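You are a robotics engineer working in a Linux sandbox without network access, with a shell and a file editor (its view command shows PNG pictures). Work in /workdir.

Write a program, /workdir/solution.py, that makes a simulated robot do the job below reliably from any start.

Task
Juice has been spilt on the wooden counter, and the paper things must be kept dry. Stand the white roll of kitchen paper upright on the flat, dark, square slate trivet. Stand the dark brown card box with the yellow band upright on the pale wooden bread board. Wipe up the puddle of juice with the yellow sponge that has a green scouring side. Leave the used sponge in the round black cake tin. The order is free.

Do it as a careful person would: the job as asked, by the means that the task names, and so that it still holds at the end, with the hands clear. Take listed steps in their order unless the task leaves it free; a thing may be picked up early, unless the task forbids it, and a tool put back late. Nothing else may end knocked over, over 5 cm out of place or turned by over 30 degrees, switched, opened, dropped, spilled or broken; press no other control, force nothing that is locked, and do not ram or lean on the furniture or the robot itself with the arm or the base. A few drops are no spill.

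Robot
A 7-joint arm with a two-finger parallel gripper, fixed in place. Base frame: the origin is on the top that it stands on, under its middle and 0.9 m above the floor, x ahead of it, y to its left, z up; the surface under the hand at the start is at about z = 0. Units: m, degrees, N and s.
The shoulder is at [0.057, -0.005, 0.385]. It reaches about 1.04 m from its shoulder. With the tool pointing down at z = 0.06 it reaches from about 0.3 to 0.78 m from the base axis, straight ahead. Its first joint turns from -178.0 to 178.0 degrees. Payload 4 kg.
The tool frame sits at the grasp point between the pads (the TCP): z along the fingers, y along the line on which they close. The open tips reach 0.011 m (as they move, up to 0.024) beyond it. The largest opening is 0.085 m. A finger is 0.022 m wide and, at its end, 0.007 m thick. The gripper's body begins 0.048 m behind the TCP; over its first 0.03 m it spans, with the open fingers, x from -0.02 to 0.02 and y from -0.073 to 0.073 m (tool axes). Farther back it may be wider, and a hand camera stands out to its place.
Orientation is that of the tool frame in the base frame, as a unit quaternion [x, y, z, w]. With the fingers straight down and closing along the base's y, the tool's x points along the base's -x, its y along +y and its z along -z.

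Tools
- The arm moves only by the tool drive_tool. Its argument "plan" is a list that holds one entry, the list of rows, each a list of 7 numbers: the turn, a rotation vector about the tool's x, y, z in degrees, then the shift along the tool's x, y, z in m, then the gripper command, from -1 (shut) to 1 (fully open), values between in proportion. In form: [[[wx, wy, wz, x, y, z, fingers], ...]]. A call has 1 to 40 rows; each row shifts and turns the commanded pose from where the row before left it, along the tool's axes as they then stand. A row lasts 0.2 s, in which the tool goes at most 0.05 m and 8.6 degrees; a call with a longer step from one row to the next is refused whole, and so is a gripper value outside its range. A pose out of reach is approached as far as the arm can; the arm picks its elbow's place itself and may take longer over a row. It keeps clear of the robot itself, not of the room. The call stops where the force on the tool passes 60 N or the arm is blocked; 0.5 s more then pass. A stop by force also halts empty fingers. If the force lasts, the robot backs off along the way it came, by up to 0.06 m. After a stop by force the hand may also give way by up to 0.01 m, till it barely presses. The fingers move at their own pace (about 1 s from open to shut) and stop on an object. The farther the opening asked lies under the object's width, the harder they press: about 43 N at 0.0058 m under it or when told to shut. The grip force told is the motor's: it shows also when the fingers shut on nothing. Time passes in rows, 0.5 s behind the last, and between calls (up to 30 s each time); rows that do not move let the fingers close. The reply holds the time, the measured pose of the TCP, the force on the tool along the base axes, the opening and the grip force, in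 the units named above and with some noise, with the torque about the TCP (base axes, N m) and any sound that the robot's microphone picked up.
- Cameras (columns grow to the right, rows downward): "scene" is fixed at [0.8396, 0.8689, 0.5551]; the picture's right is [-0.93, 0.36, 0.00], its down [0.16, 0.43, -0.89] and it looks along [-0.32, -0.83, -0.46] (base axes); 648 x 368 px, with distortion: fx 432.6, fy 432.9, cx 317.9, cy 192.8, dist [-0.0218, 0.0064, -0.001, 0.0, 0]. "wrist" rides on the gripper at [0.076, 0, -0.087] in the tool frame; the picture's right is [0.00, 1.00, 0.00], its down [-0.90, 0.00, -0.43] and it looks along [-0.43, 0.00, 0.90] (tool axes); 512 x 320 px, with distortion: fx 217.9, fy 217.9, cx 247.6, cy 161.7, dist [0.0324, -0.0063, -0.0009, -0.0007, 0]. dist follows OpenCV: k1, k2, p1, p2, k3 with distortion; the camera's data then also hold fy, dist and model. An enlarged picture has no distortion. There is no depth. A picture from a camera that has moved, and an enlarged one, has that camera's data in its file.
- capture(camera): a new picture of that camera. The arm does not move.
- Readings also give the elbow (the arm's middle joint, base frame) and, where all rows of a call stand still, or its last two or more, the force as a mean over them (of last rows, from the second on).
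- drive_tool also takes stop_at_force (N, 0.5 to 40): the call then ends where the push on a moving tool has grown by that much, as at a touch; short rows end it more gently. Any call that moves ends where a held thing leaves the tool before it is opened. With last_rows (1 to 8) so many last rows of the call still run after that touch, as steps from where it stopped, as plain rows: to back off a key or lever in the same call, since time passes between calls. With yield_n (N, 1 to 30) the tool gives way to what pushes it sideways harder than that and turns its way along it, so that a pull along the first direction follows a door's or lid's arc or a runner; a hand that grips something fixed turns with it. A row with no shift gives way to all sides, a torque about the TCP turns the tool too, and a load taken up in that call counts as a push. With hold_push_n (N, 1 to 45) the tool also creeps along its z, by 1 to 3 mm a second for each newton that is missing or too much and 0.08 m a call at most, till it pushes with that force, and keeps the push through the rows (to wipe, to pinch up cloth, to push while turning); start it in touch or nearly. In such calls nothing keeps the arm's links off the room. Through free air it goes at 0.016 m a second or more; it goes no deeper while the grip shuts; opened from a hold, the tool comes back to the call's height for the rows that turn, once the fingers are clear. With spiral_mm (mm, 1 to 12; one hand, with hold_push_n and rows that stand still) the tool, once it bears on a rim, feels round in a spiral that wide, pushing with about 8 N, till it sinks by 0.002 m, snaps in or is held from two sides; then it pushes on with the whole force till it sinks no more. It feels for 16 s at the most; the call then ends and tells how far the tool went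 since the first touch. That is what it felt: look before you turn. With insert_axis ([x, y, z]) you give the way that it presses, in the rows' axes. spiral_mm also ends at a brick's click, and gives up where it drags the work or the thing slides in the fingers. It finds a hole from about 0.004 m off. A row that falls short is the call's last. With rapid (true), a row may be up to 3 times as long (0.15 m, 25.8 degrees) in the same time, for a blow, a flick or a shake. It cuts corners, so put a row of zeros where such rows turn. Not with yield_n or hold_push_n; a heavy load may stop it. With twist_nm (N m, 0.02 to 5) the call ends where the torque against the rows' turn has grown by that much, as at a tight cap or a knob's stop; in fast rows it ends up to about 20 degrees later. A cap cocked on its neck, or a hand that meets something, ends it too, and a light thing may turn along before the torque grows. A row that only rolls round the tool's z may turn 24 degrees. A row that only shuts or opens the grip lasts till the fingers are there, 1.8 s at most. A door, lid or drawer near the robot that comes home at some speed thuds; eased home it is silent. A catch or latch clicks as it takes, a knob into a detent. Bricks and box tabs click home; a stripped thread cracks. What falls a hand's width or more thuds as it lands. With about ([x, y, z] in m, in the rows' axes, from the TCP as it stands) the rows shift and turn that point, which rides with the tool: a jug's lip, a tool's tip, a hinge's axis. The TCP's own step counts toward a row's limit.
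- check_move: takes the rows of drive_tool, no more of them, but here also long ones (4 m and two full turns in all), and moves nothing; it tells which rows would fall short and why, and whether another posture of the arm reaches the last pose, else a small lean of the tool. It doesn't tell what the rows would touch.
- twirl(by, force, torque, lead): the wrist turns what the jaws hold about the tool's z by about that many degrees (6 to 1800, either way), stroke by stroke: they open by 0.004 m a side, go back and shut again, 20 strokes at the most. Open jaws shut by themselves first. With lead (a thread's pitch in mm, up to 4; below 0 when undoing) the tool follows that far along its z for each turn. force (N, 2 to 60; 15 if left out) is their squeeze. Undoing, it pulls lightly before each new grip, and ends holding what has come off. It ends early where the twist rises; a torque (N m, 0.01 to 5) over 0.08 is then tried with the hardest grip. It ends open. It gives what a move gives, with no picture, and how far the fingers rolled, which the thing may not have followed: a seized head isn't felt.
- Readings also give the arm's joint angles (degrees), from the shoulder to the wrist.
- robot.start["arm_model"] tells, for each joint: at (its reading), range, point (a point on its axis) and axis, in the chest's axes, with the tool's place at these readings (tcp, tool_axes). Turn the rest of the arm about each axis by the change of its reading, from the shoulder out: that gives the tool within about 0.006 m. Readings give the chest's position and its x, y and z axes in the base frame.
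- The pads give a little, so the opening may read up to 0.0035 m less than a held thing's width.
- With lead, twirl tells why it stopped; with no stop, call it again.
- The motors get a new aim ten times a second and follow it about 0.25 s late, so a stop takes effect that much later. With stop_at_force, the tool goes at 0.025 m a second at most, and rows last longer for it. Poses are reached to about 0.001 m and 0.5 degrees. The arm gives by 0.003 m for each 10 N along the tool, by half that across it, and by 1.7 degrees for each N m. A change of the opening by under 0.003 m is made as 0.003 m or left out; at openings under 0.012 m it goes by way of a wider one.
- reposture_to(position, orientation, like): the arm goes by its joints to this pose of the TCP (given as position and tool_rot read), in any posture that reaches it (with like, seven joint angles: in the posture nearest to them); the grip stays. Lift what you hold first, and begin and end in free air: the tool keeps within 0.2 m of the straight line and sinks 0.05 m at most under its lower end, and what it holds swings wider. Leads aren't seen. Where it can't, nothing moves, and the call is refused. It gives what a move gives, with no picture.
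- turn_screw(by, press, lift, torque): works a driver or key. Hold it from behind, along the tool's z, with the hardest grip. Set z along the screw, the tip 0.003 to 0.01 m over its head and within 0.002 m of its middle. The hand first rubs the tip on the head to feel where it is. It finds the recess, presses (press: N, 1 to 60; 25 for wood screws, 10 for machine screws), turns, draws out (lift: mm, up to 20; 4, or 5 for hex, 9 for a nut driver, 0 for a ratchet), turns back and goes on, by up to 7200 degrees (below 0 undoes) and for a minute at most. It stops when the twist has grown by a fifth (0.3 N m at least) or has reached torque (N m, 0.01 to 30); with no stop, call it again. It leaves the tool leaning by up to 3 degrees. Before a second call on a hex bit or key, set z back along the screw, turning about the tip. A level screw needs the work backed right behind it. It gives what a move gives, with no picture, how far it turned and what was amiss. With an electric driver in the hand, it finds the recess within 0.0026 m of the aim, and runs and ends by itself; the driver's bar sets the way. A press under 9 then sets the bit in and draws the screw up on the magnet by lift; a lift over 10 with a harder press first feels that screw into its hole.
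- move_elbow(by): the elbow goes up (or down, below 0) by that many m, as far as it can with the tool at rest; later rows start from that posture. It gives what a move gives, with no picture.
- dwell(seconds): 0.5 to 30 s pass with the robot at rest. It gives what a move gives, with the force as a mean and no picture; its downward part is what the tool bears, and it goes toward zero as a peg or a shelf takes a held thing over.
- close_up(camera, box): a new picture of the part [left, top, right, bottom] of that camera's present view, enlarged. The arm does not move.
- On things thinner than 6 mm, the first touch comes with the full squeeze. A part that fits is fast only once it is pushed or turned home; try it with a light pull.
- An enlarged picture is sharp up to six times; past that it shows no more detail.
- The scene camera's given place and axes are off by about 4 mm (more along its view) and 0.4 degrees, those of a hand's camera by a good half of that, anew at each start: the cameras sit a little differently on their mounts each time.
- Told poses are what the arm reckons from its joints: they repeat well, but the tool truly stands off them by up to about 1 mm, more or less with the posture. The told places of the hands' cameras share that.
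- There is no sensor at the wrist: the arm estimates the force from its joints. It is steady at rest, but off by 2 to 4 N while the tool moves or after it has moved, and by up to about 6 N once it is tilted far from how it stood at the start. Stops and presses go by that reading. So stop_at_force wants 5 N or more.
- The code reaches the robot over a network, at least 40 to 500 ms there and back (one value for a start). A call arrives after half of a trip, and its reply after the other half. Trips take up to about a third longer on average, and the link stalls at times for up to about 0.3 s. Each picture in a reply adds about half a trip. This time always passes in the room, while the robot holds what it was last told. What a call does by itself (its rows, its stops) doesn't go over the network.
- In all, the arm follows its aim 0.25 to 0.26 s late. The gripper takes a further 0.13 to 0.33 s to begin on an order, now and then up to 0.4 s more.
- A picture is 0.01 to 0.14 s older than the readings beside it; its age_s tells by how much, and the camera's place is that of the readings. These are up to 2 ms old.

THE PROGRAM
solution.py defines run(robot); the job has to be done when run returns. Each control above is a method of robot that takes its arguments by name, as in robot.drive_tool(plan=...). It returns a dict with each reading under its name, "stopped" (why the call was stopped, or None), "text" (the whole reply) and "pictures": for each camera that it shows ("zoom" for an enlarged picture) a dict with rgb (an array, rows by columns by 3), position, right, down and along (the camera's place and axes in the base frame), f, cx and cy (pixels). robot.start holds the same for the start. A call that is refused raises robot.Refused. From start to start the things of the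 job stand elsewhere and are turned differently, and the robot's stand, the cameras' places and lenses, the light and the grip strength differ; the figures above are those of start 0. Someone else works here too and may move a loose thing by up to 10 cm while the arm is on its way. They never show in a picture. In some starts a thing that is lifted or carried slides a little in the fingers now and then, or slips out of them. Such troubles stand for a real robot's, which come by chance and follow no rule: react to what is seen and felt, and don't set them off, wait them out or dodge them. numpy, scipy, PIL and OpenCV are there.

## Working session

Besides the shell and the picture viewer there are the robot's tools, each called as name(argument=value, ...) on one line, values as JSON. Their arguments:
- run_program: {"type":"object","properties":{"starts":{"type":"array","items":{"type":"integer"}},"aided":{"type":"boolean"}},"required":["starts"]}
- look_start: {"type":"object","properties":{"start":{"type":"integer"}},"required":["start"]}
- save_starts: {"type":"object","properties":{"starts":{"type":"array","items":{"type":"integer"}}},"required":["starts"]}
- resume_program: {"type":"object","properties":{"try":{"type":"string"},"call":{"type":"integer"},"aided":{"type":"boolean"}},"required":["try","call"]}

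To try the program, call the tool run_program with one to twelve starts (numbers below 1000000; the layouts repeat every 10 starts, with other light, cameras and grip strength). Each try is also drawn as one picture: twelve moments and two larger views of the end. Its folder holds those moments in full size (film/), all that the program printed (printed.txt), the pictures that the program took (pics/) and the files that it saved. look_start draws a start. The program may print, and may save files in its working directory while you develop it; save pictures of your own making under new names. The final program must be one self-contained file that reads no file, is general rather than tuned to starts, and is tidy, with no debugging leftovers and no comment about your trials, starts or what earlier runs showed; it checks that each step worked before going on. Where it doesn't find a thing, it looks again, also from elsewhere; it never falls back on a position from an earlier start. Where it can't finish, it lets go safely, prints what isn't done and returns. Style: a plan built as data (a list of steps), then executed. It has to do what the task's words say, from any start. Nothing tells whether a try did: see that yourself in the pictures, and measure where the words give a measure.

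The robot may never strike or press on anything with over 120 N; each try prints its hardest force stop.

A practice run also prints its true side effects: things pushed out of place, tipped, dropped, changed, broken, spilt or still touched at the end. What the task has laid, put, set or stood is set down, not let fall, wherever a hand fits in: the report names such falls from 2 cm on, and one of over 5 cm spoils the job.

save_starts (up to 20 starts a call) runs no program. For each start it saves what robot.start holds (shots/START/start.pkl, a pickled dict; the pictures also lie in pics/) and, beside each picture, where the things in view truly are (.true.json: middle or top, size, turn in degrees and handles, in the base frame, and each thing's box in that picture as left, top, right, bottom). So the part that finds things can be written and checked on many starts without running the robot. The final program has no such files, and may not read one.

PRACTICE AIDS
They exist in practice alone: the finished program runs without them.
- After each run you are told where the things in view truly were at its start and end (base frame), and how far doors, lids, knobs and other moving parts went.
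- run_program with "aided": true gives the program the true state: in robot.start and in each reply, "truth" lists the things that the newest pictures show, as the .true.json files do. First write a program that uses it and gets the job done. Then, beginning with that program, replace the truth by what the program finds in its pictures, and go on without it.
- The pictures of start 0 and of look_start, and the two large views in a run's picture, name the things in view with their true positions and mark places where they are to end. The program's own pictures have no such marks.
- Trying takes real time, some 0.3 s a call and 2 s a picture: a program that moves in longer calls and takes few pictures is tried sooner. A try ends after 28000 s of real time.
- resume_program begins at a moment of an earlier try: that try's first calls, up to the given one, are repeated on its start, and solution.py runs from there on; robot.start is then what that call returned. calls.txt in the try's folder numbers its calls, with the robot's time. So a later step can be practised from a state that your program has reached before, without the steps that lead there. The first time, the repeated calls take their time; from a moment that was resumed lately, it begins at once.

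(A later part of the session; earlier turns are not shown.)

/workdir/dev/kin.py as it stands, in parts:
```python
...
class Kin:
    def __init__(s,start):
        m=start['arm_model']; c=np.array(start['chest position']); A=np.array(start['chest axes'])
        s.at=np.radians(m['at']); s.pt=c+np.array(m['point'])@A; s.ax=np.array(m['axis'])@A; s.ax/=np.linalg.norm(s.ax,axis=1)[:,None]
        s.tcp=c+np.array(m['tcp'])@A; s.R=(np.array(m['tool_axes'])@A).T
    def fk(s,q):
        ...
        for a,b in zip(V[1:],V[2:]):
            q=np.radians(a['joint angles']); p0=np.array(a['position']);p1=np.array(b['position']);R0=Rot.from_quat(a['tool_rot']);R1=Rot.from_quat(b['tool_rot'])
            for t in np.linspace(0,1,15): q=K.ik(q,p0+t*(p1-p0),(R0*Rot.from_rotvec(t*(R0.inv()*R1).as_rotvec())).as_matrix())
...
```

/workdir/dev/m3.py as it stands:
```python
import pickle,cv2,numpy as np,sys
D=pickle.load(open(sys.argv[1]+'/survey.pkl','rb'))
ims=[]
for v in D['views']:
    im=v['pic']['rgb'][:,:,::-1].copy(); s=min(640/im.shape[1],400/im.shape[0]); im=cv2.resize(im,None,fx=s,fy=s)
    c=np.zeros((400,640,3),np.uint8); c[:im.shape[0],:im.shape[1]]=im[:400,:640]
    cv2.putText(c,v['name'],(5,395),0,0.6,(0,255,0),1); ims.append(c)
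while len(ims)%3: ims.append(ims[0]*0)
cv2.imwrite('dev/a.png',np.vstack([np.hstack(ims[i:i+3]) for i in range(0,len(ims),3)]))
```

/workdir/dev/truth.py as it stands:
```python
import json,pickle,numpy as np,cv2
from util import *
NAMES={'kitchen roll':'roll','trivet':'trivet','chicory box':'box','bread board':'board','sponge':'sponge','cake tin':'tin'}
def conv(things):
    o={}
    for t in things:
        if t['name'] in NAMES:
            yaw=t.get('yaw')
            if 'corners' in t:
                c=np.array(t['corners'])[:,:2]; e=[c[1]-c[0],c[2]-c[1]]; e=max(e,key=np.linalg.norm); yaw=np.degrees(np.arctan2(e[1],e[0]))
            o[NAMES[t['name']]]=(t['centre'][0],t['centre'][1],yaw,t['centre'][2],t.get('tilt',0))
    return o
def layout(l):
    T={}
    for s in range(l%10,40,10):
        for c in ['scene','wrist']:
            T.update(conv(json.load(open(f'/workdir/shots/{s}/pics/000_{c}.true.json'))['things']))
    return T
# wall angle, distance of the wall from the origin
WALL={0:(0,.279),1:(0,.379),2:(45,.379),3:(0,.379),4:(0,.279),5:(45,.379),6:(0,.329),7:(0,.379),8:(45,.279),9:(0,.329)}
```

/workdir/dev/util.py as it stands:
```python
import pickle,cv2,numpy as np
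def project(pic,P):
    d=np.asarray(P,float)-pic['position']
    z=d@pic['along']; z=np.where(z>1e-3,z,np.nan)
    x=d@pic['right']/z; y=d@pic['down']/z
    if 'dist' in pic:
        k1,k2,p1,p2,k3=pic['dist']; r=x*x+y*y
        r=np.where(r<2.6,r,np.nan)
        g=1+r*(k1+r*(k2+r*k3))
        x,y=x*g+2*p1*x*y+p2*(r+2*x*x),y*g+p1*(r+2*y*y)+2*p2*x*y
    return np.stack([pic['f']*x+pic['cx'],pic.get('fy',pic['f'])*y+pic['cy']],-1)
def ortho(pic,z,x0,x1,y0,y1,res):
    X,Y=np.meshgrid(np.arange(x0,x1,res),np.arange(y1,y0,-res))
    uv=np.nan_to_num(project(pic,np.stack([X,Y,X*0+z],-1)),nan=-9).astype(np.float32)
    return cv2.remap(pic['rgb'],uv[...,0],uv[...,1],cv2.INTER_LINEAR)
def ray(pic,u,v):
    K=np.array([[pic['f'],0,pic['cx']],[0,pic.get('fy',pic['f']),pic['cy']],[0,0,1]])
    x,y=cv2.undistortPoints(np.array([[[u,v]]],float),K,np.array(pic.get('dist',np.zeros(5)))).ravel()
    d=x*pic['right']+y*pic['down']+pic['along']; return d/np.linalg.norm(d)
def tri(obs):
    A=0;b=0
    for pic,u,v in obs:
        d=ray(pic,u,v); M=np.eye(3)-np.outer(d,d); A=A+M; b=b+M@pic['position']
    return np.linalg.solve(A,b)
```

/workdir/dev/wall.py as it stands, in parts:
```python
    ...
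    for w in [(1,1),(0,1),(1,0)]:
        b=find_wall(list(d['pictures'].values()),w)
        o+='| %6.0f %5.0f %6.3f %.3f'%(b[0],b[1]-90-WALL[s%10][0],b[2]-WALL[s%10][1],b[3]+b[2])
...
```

```bash
cd /workdir; cat > dev/src.py <<'E'
"""Stand the paper things in dry places, wipe up the juice and leave the sponge in the cake tin.

Units are metres and degrees. A pose of the tool is (x, y, z, yaw, tilt): at tilt 0 the fingers
point down, the hand camera is on the side that yaw points to and the fingers close across it;
a positive tilt swings the fingertips toward that side.
"""
from dataclasses import dataclass, replace
from itertools import islice, product
from typing import Callable

import cv2
import numpy as np
from scipy import ndimage
from scipy.spatial.transform import Rotation


class Trouble(Exception):
    """Something did not go as planned."""


class NoWay(Trouble):
    """No clear and reachable way was found; nothing has moved."""


# ---------------------------------------------------------------- geometry

def heading(yaw):
    return np.stack([np.cos(np.radians(yaw)), np.sin(np.radians(yaw))], axis=-1)


def bearing(vectors):
    return np.degrees(np.arctan2(vectors[..., 1], vectors[..., 0]))


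def turned(vectors, yaw):
    cos, sin = np.cos(np.radians(yaw)), np.sin(np.radians(yaw))
    x, y = vectors[..., 0], vectors[..., 1]
    return np.stack([cos * x - sin * y, sin * x + cos * y], axis=-1)


def at_height(points, z):
    return np.concatenate([points, np.broadcast_to(z, points.shape[:-1])[..., None]], axis=-1)


def nearest_angle(angle, reference, period=360.0):
    return angle + period * np.round((reference - angle) / period)


def grid(*axes):
    return np.stack(np.meshgrid(*axes, indexing='ij'), axis=-1)


def attitude(poses):
    yaw, tilt = poses[..., 3], poses[..., 4]
    return Rotation.from_euler('ZYX', np.stack([yaw, -tilt, np.full_like(yaw, 180.0)], -1), degrees=True)


def carried(poses, points):
    """Base-frame places of tool-frame points at each of the poses."""
    return poses[:, None, :3] + points @ attitude(poses).as_matrix().transpose(0, 2, 1)


def raised(pose, by):
    return pose + [0, 0, by, 0, 0]


def backed_off(pose, by):
    return pose - np.r_[attitude(pose).apply([0, 0, by]), 0, 0]


def subdivide(waypoints, shift, turn):
    """Poses along the waypoints, at most the given shift and turn apart."""
    poses = [waypoints[0]]
    for a, b in zip(waypoints, waypoints[1:]):
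        count = max(np.linalg.norm(b[:3] - a[:3]) / shift, np.linalg.norm(b[3:] - a[3:]) / turn)
        poses.extend(np.linspace(a, b, int(np.ceil(count - 1e-6)) + 1)[1:])
    return np.array(poses)


def prism_distance(sideways, upward):
    """Signed distance to a prism, from the signed distances to its outline and to its span of heights."""
    outside = np.hypot(np.maximum(sideways, 0), np.maximum(upward, 0))
    return outside + np.minimum(np.maximum(sideways, upward), 0)


@dataclass(frozen=True)
class Prism:
    """An upright block, cylinder or tub; x, y, z is the middle of its foot and its length lies along yaw."""
    length: float
    width: float
    height: float
    round: bool = False
    hollow: bool = False
    x: float = 0.0
    y: float = 0.0
    z: float = 0.0
    yaw: float = 0.0

    @property
    def xy(self):
        return np.array([self.x, self.y])

    @property
    def top(self):
        return self.z + self.height

    def at(self, xy, yaw, z=None):
        return replace(self, x=xy[0], y=xy[1], yaw=yaw, z=self.z if z is None else z)

    def outline(self, count):
        """Points round the outline and their outward normals, in the prism's own axes."""
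        if self.round:
            normals = heading(np.arange(count) * 360.0 / count)
            return normals * self.length / 2, normals
        points, normals = [], []
        for side, (depth, span) in enumerate([(self.length, self.width), (self.width, self.length)] * 2):
            share = max(3, round(count / 2 * span / (self.length + self.width)))
            along = ((np.arange(share) + 0.5) / share - 0.5) * span
            points.append(turned(np.c_[np.full(share, depth / 2), along], 90 * side))
            normals.append(np.tile(heading(90 * side), (share, 1)))
        return np.vstack(points), np.vstack(normals)

    def skin(self, grow=0.0):
        """Base-frame points on the sides, corners included."""
        points, normals = self.outline(20)
        points = points + grow * normals
        if not self.round:
            corners = grid([-1, 1], [-1, 1]).reshape(-1, 2) * [self.length / 2 + grow, self.width / 2 + grow]
            points = np.vstack([points, corners])
        points = self.xy + turned(points, self.yaw)
        return np.vstack([at_height(points, z) for z in np.linspace(self.z, self.top, 2 + int(self.height / 0.06))])

    def sideways(self, points):
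        """Signed distance of points from the outline, seen from above."""
        local = turned(points[..., :2] - self.xy, -self.yaw)
        if self.round:
            return np.linalg.norm(local, axis=-1) - self.length / 2
        return prism_distance(np.abs(local[..., 0]) - self.length / 2, np.abs(local[..., 1]) - self.width / 2)

    def distance(self, points):
        sideways, z = self.sideways(points), points[..., 2]
        return prism_distance(np.abs(sideways) if self.hollow else sideways, np.maximum(self.z - z, z - self.top))


@dataclass(frozen=True)
class Counter:
    """The counter runs along a wall; normal points from the wall into the room."""
    normal: np.ndarray
    wall: float
    edge: float

    def from_wall(self, points):
        return points[..., :2] @ self.normal - self.wall

    def point(self, along, out):
        """The place that lies so far along the counter from the arm's axis and so far out from the wall."""
        forward = turned(self.normal, -90 * np.sign(self.normal[1]))
        return ARM_AXIS + np.multiply.outer(along, forward) + np.multiply.outer(out - self.from_wall(ARM_AXIS), self.normal)

    def cells(self, size):
        along, out = np.moveaxis(grid(np.arange(-0.05, 1.3, size), np.arange(0, self.edge - self.wall, size)), -1, 0)
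        return self.point(along, out)


# ---------------------------------------------------------------- the robot

ARM_AXIS = np.array([0.06, 0.0])
SHOULDER = np.array([0.06, 0.0, 0.385])
WRIST = np.array([[0.0, 0.0, -0.3095]])
WRIST_REACH = (0.262, 0.727)
FULL_OPENING = 0.085
LINK_RADIUS = 0.055
STAND = (Prism(0.212, 0.348, 0.10, x=0.016, y=0.039),
         Prism(0.18, 0.18, 0.06, round=True, x=0.06),
         Prism(0.11, 0.11, 0.44, round=True, x=0.06),
         Prism(0.07, 0.07, 1.2, round=True, x=-0.055, y=0.168))


def hand_balls(opening):
    """Balls (x, y, z, radius) in the tool frame that cover the fingers, the gripper and its cameras."""
    half = opening / 2
    side = np.array([[0, half + 0.003, 0.008, 0.012], [0, half + 0.004, -0.012, 0.012],
                     [0, half + 0.012, -0.035, 0.018], [0, 0.6 * half + 0.025, -0.062, 0.024],
                     [0.06, 0.02, -0.16, 0.03]])
    middle = [[0, 0, -0.085, 0.04], [0, 0, -0.12, 0.042], [0, 0, -0.16, 0.047], [0, 0, -0.21, 0.047],
              [0, 0, -0.26, 0.05], [0, 0, -0.31, 0.06], [0.076, 0, -0.097, 0.026], [0.05, 0, -0.12, 0.025]]
    return np.vstack([side, side * [1, -1, 1, 1], middle])


def finger_hulls(opening):
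    """Tool-frame corners of convex pieces that cover what the hand camera sees of the gripper."""
    half = opening / 2
    tip = 0.028 - 0.15 * opening
    pad = grid([-0.014, 0.014], [half - 0.003, half + 0.011], [-0.03, tip]).reshape(-1, 3)
    link = np.vstack([grid([-0.022, 0.022], [half - 0.003, half + 0.024], [-0.012]).reshape(-1, 3),
                      grid([-0.024, 0.024], [0.01, 0.075], [-0.06]).reshape(-1, 3)])
    return [pad, link, pad * [1, -1, 1], link * [1, -1, 1], grid([-0.03, 0.03], [-0.04, 0.04], [-0.052]).reshape(-1, 3)]


def in_reach(poses):
    wrists = carried(poses, WRIST)[:, 0] - SHOULDER
    span = np.linalg.norm(wrists, axis=1)
    twist = np.abs(poses[:, 3] - bearing(wrists))
    return span.min() >= WRIST_REACH[0] and span.max() <= WRIST_REACH[1] and twist.max() <= 165


class Arm:
    """Drives the robot and foresees what its joints will do."""

    def __init__(self, robot):
        self.robot, self.state = robot, robot.start
        model, chest, axes = self.state['arm_model'], np.array(self.state['chest position']), np.array(self.state['chest axes'])
        self.zero = np.radians(model['at'])
        self.limits = np.radians(np.array(model['range']) + [3, -3])
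        self.points, self.axes = chest + np.array(model['point']) @ axes, np.array(model['axis']) @ axes
        self.tcp, self.tool_axes = chest + np.array(model['tcp']) @ axes, (np.array(model['tool_axes']) @ axes).T
        self.aim = FULL_OPENING
        self.yaw = 0.0

    @property
    def joints(self):
        return np.radians(self.state['joint angles'])

    @property
    def opening(self):
        return self.state['opening']

    @property
    def pose(self):
        yaw, pitch, _ = Rotation.from_quat(self.state['tool_rot']).as_euler('ZYX', degrees=True)
        return np.r_[self.state['position'], nearest_angle(yaw, self.yaw), -pitch]

    def forward(self, joints):
        """Points on the joints, their axes, and the tool's place and axes."""
        rotation, shift, points, axes = np.eye(3), np.zeros(3), [], []
        turns = Rotation.from_rotvec(self.axes * (joints - self.zero)[:, None]).as_matrix()
        for turn, point, axis in zip(turns, self.points, self.axes):
            points.append(rotation @ point + shift)
            axes.append(rotation @ axis)
            shift, rotation = shift + rotation @ (point - turn @ point), rotation @ turn
        return np.array(points), np.array(axes), rotation @ self.tcp + shift, rotation @ self.tool_axes

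    def inverse(self, joints, pose):
        """The joint angles for a pose, by damped least squares from the given ones, or None."""
        wanted = attitude(pose).as_matrix()
        for _ in range(40):
            points, axes, tcp, tool_axes = self.forward(joints)
            error = np.r_[pose[:3] - tcp, 0.3 * Rotation.from_matrix(wanted @ tool_axes.T).as_rotvec()]
            if np.abs(error).max() < 5e-4:
                return joints if np.all((joints > self.limits[:, 0]) & (joints < self.limits[:, 1])) else None
            jacobian = np.vstack([np.cross(axes, tcp - points).T, 0.3 * axes.T])
            joints = joints + jacobian.T @ np.linalg.solve(jacobian @ jacobian.T + 4e-4 * np.eye(6), error)
        return None

    def links_along(self, poses):
        """Points on the upper arm and forearm while the tool follows the poses, or None if it cannot."""
        joints, links = self.joints, []
        for pose in poses:
            following = self.inverse(joints, pose)
            if following is None or np.abs(following - joints).max() > np.radians(20):
                return None
            joints = following
            points = self.forward(joints)[0]
            links += [np.linspace(points[2], points[3], 4), np.linspace(points[3], points[5], 6)]
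        return np.vstack(links)

    def drive(self, rows, **options):
        for first in range(0, len(rows), 40):
            self.state = self.robot.drive_tool(plan=[rows[first:first + 40]], **options)
            if self.state['stopped']:
                break
        return self.state['stopped']

    def move(self, waypoints, step=0.04, turn=8.0, **options):
        """Follows the waypoints; returns why the arm stopped on the way, or None."""
        poses = subdivide([self.pose, *waypoints], step, turn)
        frames = [Rotation.from_quat(self.state['tool_rot']), *attitude(poses[1:])]
        rows = [[*(old.inv() * new).as_rotvec(degrees=True).tolist(), *old.inv().apply(shift).tolist(), self.fingers()]
                for old, new, shift in zip(frames, frames[1:], np.diff(poses[:, :3], axis=0))]
        stopped = self.drive(rows, **options)
        self.yaw = poses[np.argmin(np.linalg.norm(poses[::-1, :3] - self.state['position'], axis=1)) * -1 - 1, 3]
        return stopped

    def go(self, waypoints, step=0.04, turn=8.0, **options):
        """Like move, but the arm has to arrive."""
        stopped = self.move(waypoints, step, turn, **options)
        if stopped or np.linalg.norm(self.pose[:3] - waypoints[-1][:3]) > 0.008:
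            raise Trouble(f'the hand did not arrive: {stopped or "out of reach"}')

    def fingers(self):
        return 2 * self.aim / FULL_OPENING - 1

    def grip(self, opening):
        self.aim = opening
        self.drive([[0, 0, 0, 0, 0, 0, self.fingers()]] + [[0, 0, 0, 0, 0, 0, self.fingers()]])

    def straighten(self, pose):
        """Goes to a pose in free air with the elbow up and the arm in one upright plane."""
        azimuth = bearing(pose[:2] - ARM_AXIS)
        like = self.inverse(np.radians([azimuth, 15, 0, 85, 0, 80, pose[3] - azimuth]), pose)
        if like is None:
            raise NoWay('no upright posture reaches that pose')
        self.state = self.robot.reposture_to(position=pose[:3].tolist(), orientation=attitude(pose).as_quat().tolist(),
                                             like=np.degrees(like).tolist())
        self.yaw = pose[3]

    def photograph(self):
        return self.robot.capture(camera='wrist')['pictures']['wrist']


# ---------------------------------------------------------------- seeing

def ramp(values, zero, one):
    return np.clip((values - zero) / (one - zero), 0, 1)


class View:
    """A picture as log brightness, redness and yellowness, with NaN where the hand hides the scene."""

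    def __init__(self, picture, hulls=()):
        self.camera = picture
        logs = np.log(cv2.GaussianBlur(picture['rgb'].astype(np.float32), (0, 0), 0.9) + 4)
        self.colour = np.dstack([logs.mean(-1), logs[..., 0] - logs[..., 1], logs[..., 1] - logs[..., 2]])
        self.colour[self.covered(hulls)] = np.nan

    def project(self, points, clamp=False):
        """Pixels of base-frame points; far outside the view they are NaN, or with clamp only rough."""
        camera = self.camera
        offsets = points - camera['position']
        depth = np.maximum(offsets @ camera['along'], 1e-3)
        x, y = offsets @ camera['right'] / depth, offsets @ camera['down'] / depth
        k1, k2, p1, p2, k3 = camera['dist']
        r2 = x * x + y * y
        r2 = np.where(r2 < 2.6, r2, 0.0 if clamp else np.nan)
        gain = 1 + r2 * (k1 + r2 * (k2 + r2 * k3))
        if not clamp:
            x, y = x + 2 * p1 * x * y + p2 * (r2 + 2 * x * x), y + p1 * (r2 + 2 * y * y) + 2 * p2 * x * y
        return np.stack([camera['f'] * gain * x + camera['cx'], camera['fy'] * gain * y + camera['cy']], axis=-1)

    def covered(self, hulls):
        """The pixels that the convex hulls of some sets of points cover."""
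        mask = np.zeros(self.camera['rgb'].shape[:2], np.uint8)
        for points in hulls:
            points = points[(points - self.camera['position']) @ self.camera['along'] > 0.005]
            if len(points) > 2:
                cv2.fillConvexPoly(mask, cv2.convexHull(self.project(points, clamp=True).round().astype(np.int32)), 1)
        return mask > 0

    def sample(self, layer, points):
        pixels = np.nan_to_num(self.project(points), nan=-9.0)
        return ndimage.map_coordinates(layer, [pixels[..., 1], pixels[..., 0]], order=1, cval=np.nan)

    def colours_at(self, points):
        return np.stack([self.sample(self.colour[..., channel], points) for channel in range(3)])

    def layer(self, tint, wood, hidden):
        """How much each pixel has a tint, judged against the colour of the wood; NaN behind the hidden prisms."""
        layer = tint(*np.moveaxis(self.colour - wood, -1, 0))
        layer[self.covered([prism.skin(0.006) for prism in hidden])] = np.nan
        return layer


def greyish(light, red, yellow):
    return ramp(red + yellow, -0.12, -0.32)


def dark(light, red, yellow):
    return greyish(light, red, yellow) * ramp(light, 0.5, 0.2) * ramp(red, -0.6, -0.45)


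def white(light, red, yellow):
    return ramp(red + yellow, -0.25, -0.45) * ramp(light, 0.1, 0.6)


def pale(light, red, yellow):
    return ramp(light, 0.25, 0.55) * ramp(red, -0.03, -0.09)


def green(light, red, yellow):
    return ramp(red, -0.4, -0.7)


def wooden(light, red, yellow):
    return ramp(red + yellow, -0.35, -0.15) * ramp(red, -0.3, -0.15)


def warmth(light, red, yellow):
    return np.where((red > -0.1) & (yellow > -0.2) & (np.abs(light) < 0.6), red + yellow, np.nan)


def is_wood(light, red, yellow):
    return (red + yellow > 0.55) & (light > 3.3) & (red > 0.72 * yellow)


def find_counter(views):
    """Fits the two parallel lines that part the pale wall, the wood and the tiled floor."""
    step = 0.01
    points = grid(np.arange(-0.2, 1.2, step), np.arange(-1.1, 1.1, step)).reshape(-1, 2)
    points = points[np.linalg.norm(points, axis=1) < 1.15]
    wood, wall, floor = np.zeros((3, len(points)))
    for view in views:
        light, red, yellow = view.colours_at(at_height(points, 0.0))
        wood += is_wood(light, red, yellow)
        wall += (red + yellow < 0.45) & (light > 4.2)
        floor += (red + yellow > 0.55) & (light > 3.3) & (red > 0) & (red < 0.62 * yellow)
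    lines = np.arange(-1.2, 1.2, step)
    fits = []
    for normal in heading(np.arange(0, 360, 1.0)):
        strips = np.searchsorted(lines, points @ normal)
        behind = np.cumsum(np.bincount(strips, wall - 3 * wood - 3 * floor, len(lines)))
        ahead = -np.cumsum(np.bincount(strips, floor - wood, len(lines))) + (floor - wood).sum()
        back = np.argmax(np.where((lines > -0.7) & (lines < -0.15), behind, -np.inf))
        front = np.argmax(np.where((lines > 0.1) & (lines < 0.7), ahead, -np.inf))
        fits.append((behind[back] + ahead[front], Counter(normal, lines[back], lines[front])))
    return max(fits, key=lambda fit: fit[0])[1]


@dataclass(frozen=True)
class Kind:
    """What a thing looks like: its shape and tint, whether only its top has the tint, and the size of a hole in it."""
    shape: Prism
    tint: Callable
    top_only: bool = False
    hole: float = 0.0


KINDS = {
    'roll': Kind(Prism(0.11, 0.11, 0.27, round=True), white, hole=0.04),
    'box': Kind(Prism(0.115, 0.045, 0.16), dark),
    'tin': Kind(Prism(0.21, 0.21, 0.075, round=True, hollow=True), dark),
    'sponge': Kind(Prism(0.09, 0.06, 0.032), green, top_only=True),
    'board': Kind(Prism(0.30, 0.15, 0.014), pale, top_only=True),
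    'trivet': Kind(Prism(0.17, 0.17, 0.008), dark, top_only=True),
}


class Matcher:
    """Finds a thing by how well its silhouette parts its tint from the surroundings in some views."""

    def __init__(self, kind, views, wood, hidden):
        self.kind = kind
        self.layers = [(view, view.layer(kind.tint, wood, hidden)) for view in views]

    def rate(self, places, foot, gaps, count=32):
        """For each place (x, y, yaw): the mean contrast across the silhouette and the share of it in view."""
        shape = self.kind.shape
        points, normals = shape.outline(count)
        on_top = np.full(len(points), self.kind.top_only)
        if self.kind.hole:
            points, normals = np.vstack([points, normals * self.kind.hole / 2]), np.vstack([normals, -normals])
            on_top = np.r_[on_top, ~on_top]
        points, normals = places[:, None, :2] + turned(points, places[:, 2:]), turned(normals, places[:, 2:])
        total, seen = 0.0, 0.0
        for (view, layer), gap in product(self.layers, gaps):
            faces_away = ((points - view.camera['position'][:2]) * normals).sum(-1) > 0
            z = foot + shape.height * (faces_away | on_top)
            contrast = (view.sample(layer, at_height(points - gap * normals, z))
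                        - view.sample(layer, at_height(points + gap * normals, z)))
            total = total + np.nan_to_num(contrast).mean(-1) / len(gaps)
            seen = seen + np.isfinite(contrast).mean(-1) / len(gaps)
        return total / (seen + 0.1), seen

    def refine(self, place, foot):
        moves = grid([0, -1, 1], [0, -1, 1], [0] if self.kind.shape.round else [0, -1, 1]).reshape(-1, 3)
        for size in (0.006, 0.003, 0.0015, 0.0007):
            for _ in range(8):
                places = place + moves * [size, size, np.degrees(2 * size / self.kind.shape.length)]
                scores = self.rate(places, foot, (0.002, 0.005, 0.009), 48)[0]
                place = places[np.argmax(scores)]
                if np.argmax(scores) == 0:
                    break
        return place

    def search(self, spots, foot_at):
        """The best fit that starts from one of the spots, and its score."""
        shape = self.kind.shape
        if not shape.round:
            middles = [view.sample(layer, at_height(spots, shape.height)) for view, layer in self.layers]
            spots = spots[~(np.array(middles) < 0.2).all(0)]
        yaws = [0.0] if shape.round else np.arange(0, 90 if shape.length == shape.width else 180, 10.0)
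        places = np.vstack([at_height(spots, yaw) for yaw in yaws])
        scores = self.rate(places, 0.0, (0.012,), 20)[0]
        fits = [(0.0, None)]
        while len(places) and len(fits) <= 3:
            place = self.refine(places[np.argmax(scores)], 0.0)
            foot = foot_at(place[:2])
            place = self.refine(place, foot) if foot else place
            fits.append((self.rate(place[None], foot, (0.008,))[0][0], shape.at(place[:2], place[2], foot)))
            apart = np.linalg.norm(places[:, :2] - places[np.argmax(scores), :2], axis=1) > 0.04
            places, scores = places[apart], scores[apart]
        return max(fits, key=lambda fit: fit[0])


class World:
    """What is known of the counter and of all that is on it."""
    CELL = 0.01
    FINE_CELL = 0.003
    CLUTTER_HEIGHT = 0.21
    GOOD_FIT = 0.45

    def __init__(self):
        self.counter = None
        self.wood = None
        self.things = {}
        self.clutter = None
        self.wet = np.zeros((0, 2))

    def thing(self, name):
        if name not in self.things:
            raise Trouble(f'the {name} is not in sight')
        return self.things[name]

    def learn_counter(self, views):
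        self.counter = find_counter(views)
        colours = np.hstack([view.colours_at(at_height(self.counter.cells(self.CELL).reshape(-1, 2), 0.0)) for view in views])
        self.wood = np.median(colours[:, is_wood(*colours)], axis=1)

    def foot_at(self, xy):
        """The height of what a thing at that place stands on."""
        floors = [0.004 if thing.hollow else thing.top for name, thing in self.things.items()
                  if name in ('board', 'trivet', 'tin') and thing.sideways(xy) < 0]
        return max(floors, default=0.0)

    def locate(self, name, views, everywhere):
        """Follows a thing near its last place if that is in view, or searches the whole counter for it."""
        kind, last = KINDS[name], self.things.get(name)
        taller = [thing for thing in self.things.values() if thing.height > kind.shape.height and not thing.hollow]
        matcher = Matcher(kind, views, self.wood, taller + list(STAND[:1]))
        if not everywhere and (last is None or matcher.rate(np.array([[*last.xy, last.yaw]]), last.z, (0.008,))[1][0] < 0.3):
            return None
        spots = self.counter.cells(self.CELL).reshape(-1, 2)
        foot_at = self.foot_at if name in HANDLING else lambda xy: 0.0
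        searches = [] if last is None else [spots[np.linalg.norm(spots - last.xy, axis=1) < 0.13]]
        for area in searches + [spots] * everywhere:
            score, found = matcher.search(area, foot_at)
            if score > self.GOOD_FIT:
                self.things[name] = found
                return score
        if everywhere:
            self.things.pop(name, None)
        return -score

    def overhead(self, views, tint, cells):
        """A tint at points of the bare counter, one map for each view."""
        hidden = [*self.things.values(), *STAND[:2]]
        return np.array([view.sample(view.layer(tint, self.wood, hidden), at_height(cells, 0.0)) for view in views])

    def map_clutter(self, views):
        """Whatever hides a broad patch of wood from every view and is not a known thing is an obstacle."""
        cells = self.counter.cells(self.CELL)
        maps = self.overhead(views, wooden, cells)
        patches = np.isfinite(maps).any(0) & ~(maps > 0.5).any(0)
        self.clutter = cells[ndimage.binary_opening(patches, np.ones((5, 5)))]

    def map_juice(self, views):
        """Juice is more orange than the wood round it. Where no view shows the counter, the old map stands."""
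        cells = self.counter.cells(self.FINE_CELL)
        maps = self.overhead(views, warmth, cells)
        for layer in maps:
            levels = np.clip(np.nan_to_num(layer) * 200 + 128, 0, 255).astype(np.uint8)
            layer -= (cv2.medianBlur(levels, 75) - 128.0) / 200
        seen = np.isfinite(maps).sum(0)
        wet = ndimage.binary_opening(np.nansum(maps, 0) > 0.11 * seen, np.ones((3, 3)))
        self.dbg = (np.nansum(maps, 0) / np.maximum(seen, 1), wet)
        self.wet = cells[wet]
E
cat > dev/vt.py <<'E'
import sys,glob,time; sys.path.insert(0,'dev')
import truth as TR, pickle, numpy as np, cv2
import src as S
S.HANDLING=('roll','box','sponge')
np.set_printoptions(precision=3,suppress=True,linewidth=170)
def mkview(v):
    st=v['st']; R=S.Rotation.from_quat(st['tool_rot'])
    return S.View(v['pic'],[R.apply(h)+st['position'] for h in S.finger_hulls(st['opening'])])
ims=[]
for r in sorted(glob.glob('runs/003_*')):
    s=int(r.split('start')[1]); D=pickle.load(open(r+'/survey.pkl','rb')); T=TR.layout(s)
    V=[mkview(v) for v in D['views'] if v['name'] in('near','wall','far')]
    w=S.World(); t=time.time(); w.learn_counter(V); c=w.counter
    print(s,'wall',S.bearing(c.normal)-90-TR.WALL[s%10][0],round(-c.wall-TR.WALL[s%10][1],3),round(c.edge-c.wall,3),w.wood,'%.1f'%(time.time()-t))
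    for n in S.KINDS:
        t=time.time(); sc=w.locate(n,V,True); f=w.things.get(n)
        print('   %7s %.2f'%(n,sc),None if f is None else (((f.xy-T[n][:2])*1000).round(1),0 if f.round else round((f.yaw-T[n][2]+45)%90-45,1),f.z),'%.1fs'%(time.time()-t))
    w.map_clutter(V); w.map_juice(V)
    im=np.clip(w.dbg[0]*400+100,0,255).astype(np.uint8); im=np.dstack([im]*3); im[w.dbg[1],0]=0
    o=c.point(-0.05,0); fw=c.point(0.95,0)-o
    for p in w.clutter: cv2.circle(im,(int(c.from_wall(p)/.003),int((p-o)@fw/.003)),1,(255,0,0),-1)
    im=im.transpose(1,0,2)[::-1]; a=V[2].camera['rgb'][...,::-1].copy(); a[np.isnan(V[2].colour[...,0]),2]=120
    row=np.zeros((380,900+512,3),np.uint8); im=cv2.resize(im,None,fx=2,fy=2)[:380,:900]; row[:im.shape[0],:im.shape[1]]=im; row[:320,900:]=a; ims.append(row)
cv2.imwrite('dev/a.png',np.vstack(ims))
E
python dev/vt.py
```

```text
0 wall 0.0 0.001 0.52 [3.827 0.38  0.475] 0.2
      roll 0.96 (array([ 0. , -0.7]), 0, 0.0) 0.2s
       box 0.79 (array([ 1.8, -1.8]), np.float64(-1.3), 0.0) 1.7s
       tin 0.84 (array([-0.8, -6.2]), 0, 0.0) 0.1s
    sponge 0.94 (array([ 0.5, -3. ]), np.float64(0.8), 0.0) 1.5s
     board 0.79 (array([ 0.8, -0.5]), np.float64(0.2), 0.0) 1.5s
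    trivet 0.93 (array([0., 0.]), np.float64(0.0), 0.0) 0.7s
5 wall 0.0 0.001 0.53 [3.879 0.419 0.479] 0.1
      roll 0.92 (array([2.9, 0.6]), 0, 0.0) 0.2s
       box 0.75 (array([ 4.3, -1.3]), np.float64(0.0), 0.0) 1.4s
       tin 0.80 (array([ 2. , -3.8]), 0, 0.0) 0.1s
    sponge 0.93 (array([ 2.9, -0.1]), np.float64(0.4), 0.0) 1.4s
     board 0.57 (array([3.8, 4. ]), np.float64(-0.3), 0.0) 1.3s
    trivet 0.87 (array([ 0.8, -0.5]), np.float64(0.5), 0.0) 0.7s
7 wall 0.0 0.011 0.54 [4.095 0.453 0.486] 0.1
      roll 0.94 (array([2.7, 0. ]), 0, 0.0) 0.2s
       box 0.84 (array([2.5, 0. ]), np.float64(0.0), 0.0) 1.8s
       tin 0.81 (array([ 2.3, -5.5]), 0, 0.0) 0.1s
    sponge 0.96 (array([ 2.2, -1. ]), np.float64(0.5), 0.0) 1.4s
     board 0.61 (array([3. , 2.7]), np.float64(-0.3), 0.0) 1.5s
    trivet 0.93 (array([3.2, 0.7]), np.float64(0.0), 0.0) 0.7s
8 wall 0.0 0.001 0.53 [3.928 0.366 0.437] 0.2
      roll 0.93 (array([ 0. , -4.4]), 0, 0.0) 0.2s
       box 0.81 (array([-0.7, -3.6]), np.float64(0.5), 0.0) 1.6s
       tin 0.83 (array([  1.8, -10.5]), 0, 0.0) 0.1s
    sponge 0.93 (array([-1.3, -4.7]), np.float64(-0.9), 0.0) 1.5s
     board 0.65 (array([-3., -4.]), np.float64(0.1), 0.0) 1.5s
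    trivet 0.93 (array([-3.4, -5.2]), np.float64(-0.1), 0.0) 0.8s
9 wall 0.0 0.001 0.53 [4.046 0.389 0.443] 0.2
      roll 0.95 (array([-1.5,  3.3]), 0, 0.0) 0.2s
       box 0.68 (array([594.1, -39.8]), np.float64(-31.0), 0.0) 1.6s
       tin 0.96 (array([-3.8,  2.3]), 0, 0.0) 0.1s
    sponge 0.91 (array([-2.8,  1. ]), np.float64(-0.1), 0.0) 1.5s
     board 0.85 (array([-1.7,  3.8]), np.float64(0.3), 0.0) 1.6s
    trivet 0.95 (array([-3. ,  4.7]), np.float64(0.5), 0.0) 0.7s
```

View /workdir/dev/a.png

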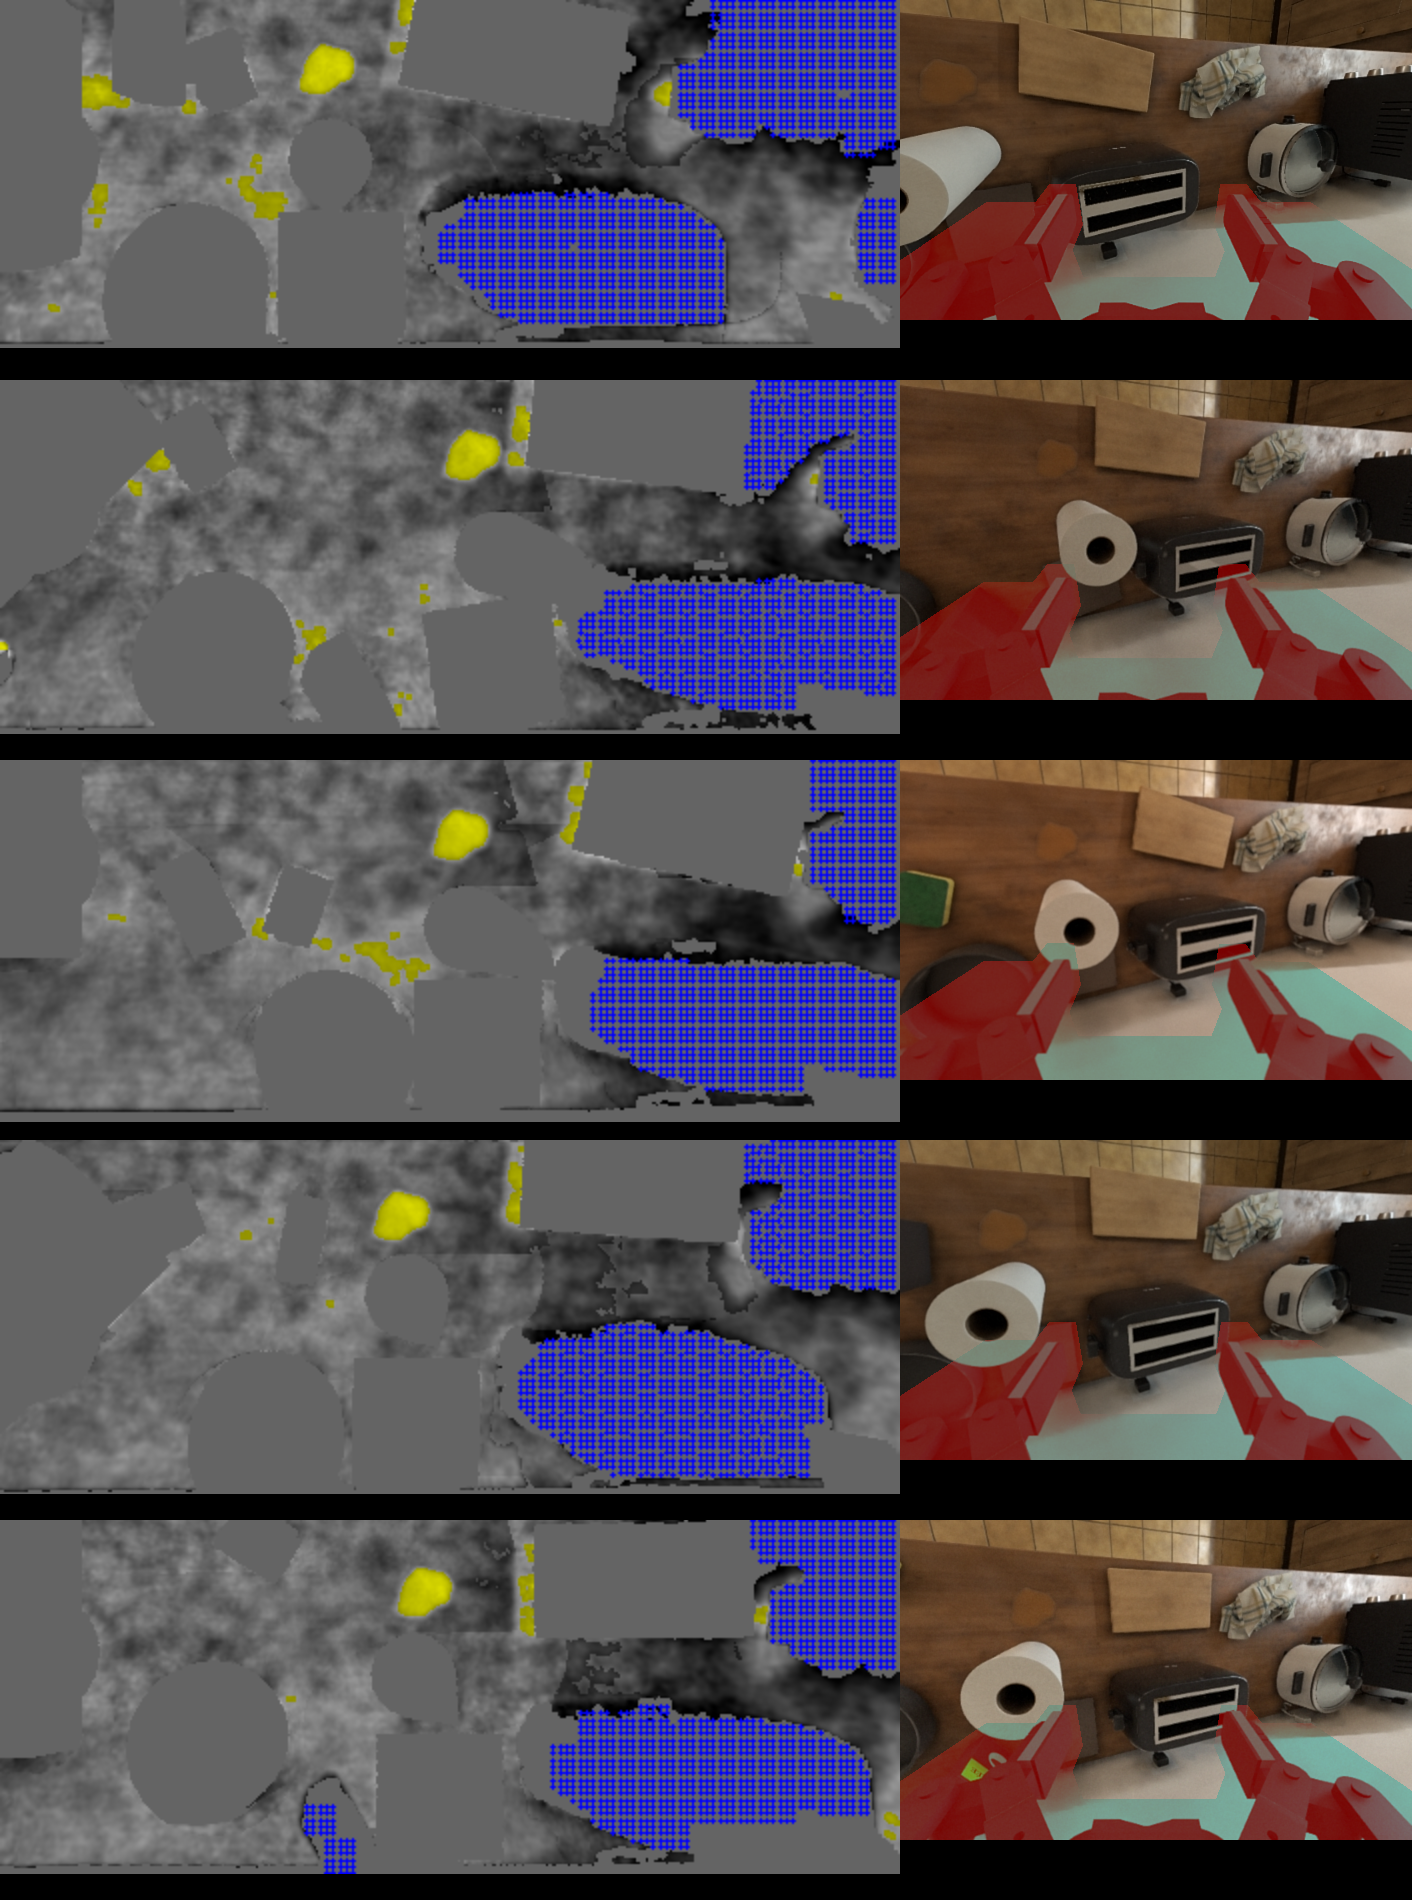

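```bash
cd /workdir; python dev/m3.py runs/003_start9; cat > dev/t3.py <<'E'
import sys; sys.path.insert(0,'dev')
exec(open('dev/vt.py').read().split('ims=[]')[0])
D=pickle.load(open('runs/003_start9/survey.pkl','rb')); T=TR.layout(9)
V=[mkview(v) for v in D['views'] if v['name'] in('near','wall','far')]
w=S.World(); w.learn_counter(V); w.locate('roll',V,True)
for v in V+[None]:
    m=S.Matcher(S.KINDS['box'],[v] if v else V,w.wood,[w.things['roll']])
    print(m.rate(np.array([T['box'][:3]]),0,(0.008,)),m.rate(np.array([T['box'][:3]]),0,(0.012,)))
E
python dev/t3.py
```

```text
(array([0.]), array([0.])) (array([0.]), array([0.]))
(array([0.461]), array([1.])) (array([0.469]), array([1.]))
(array([0.]), array([0.])) (array([0.]), array([0.]))
(array([0.461]), array([1.])) (array([0.469]), array([1.]))
```

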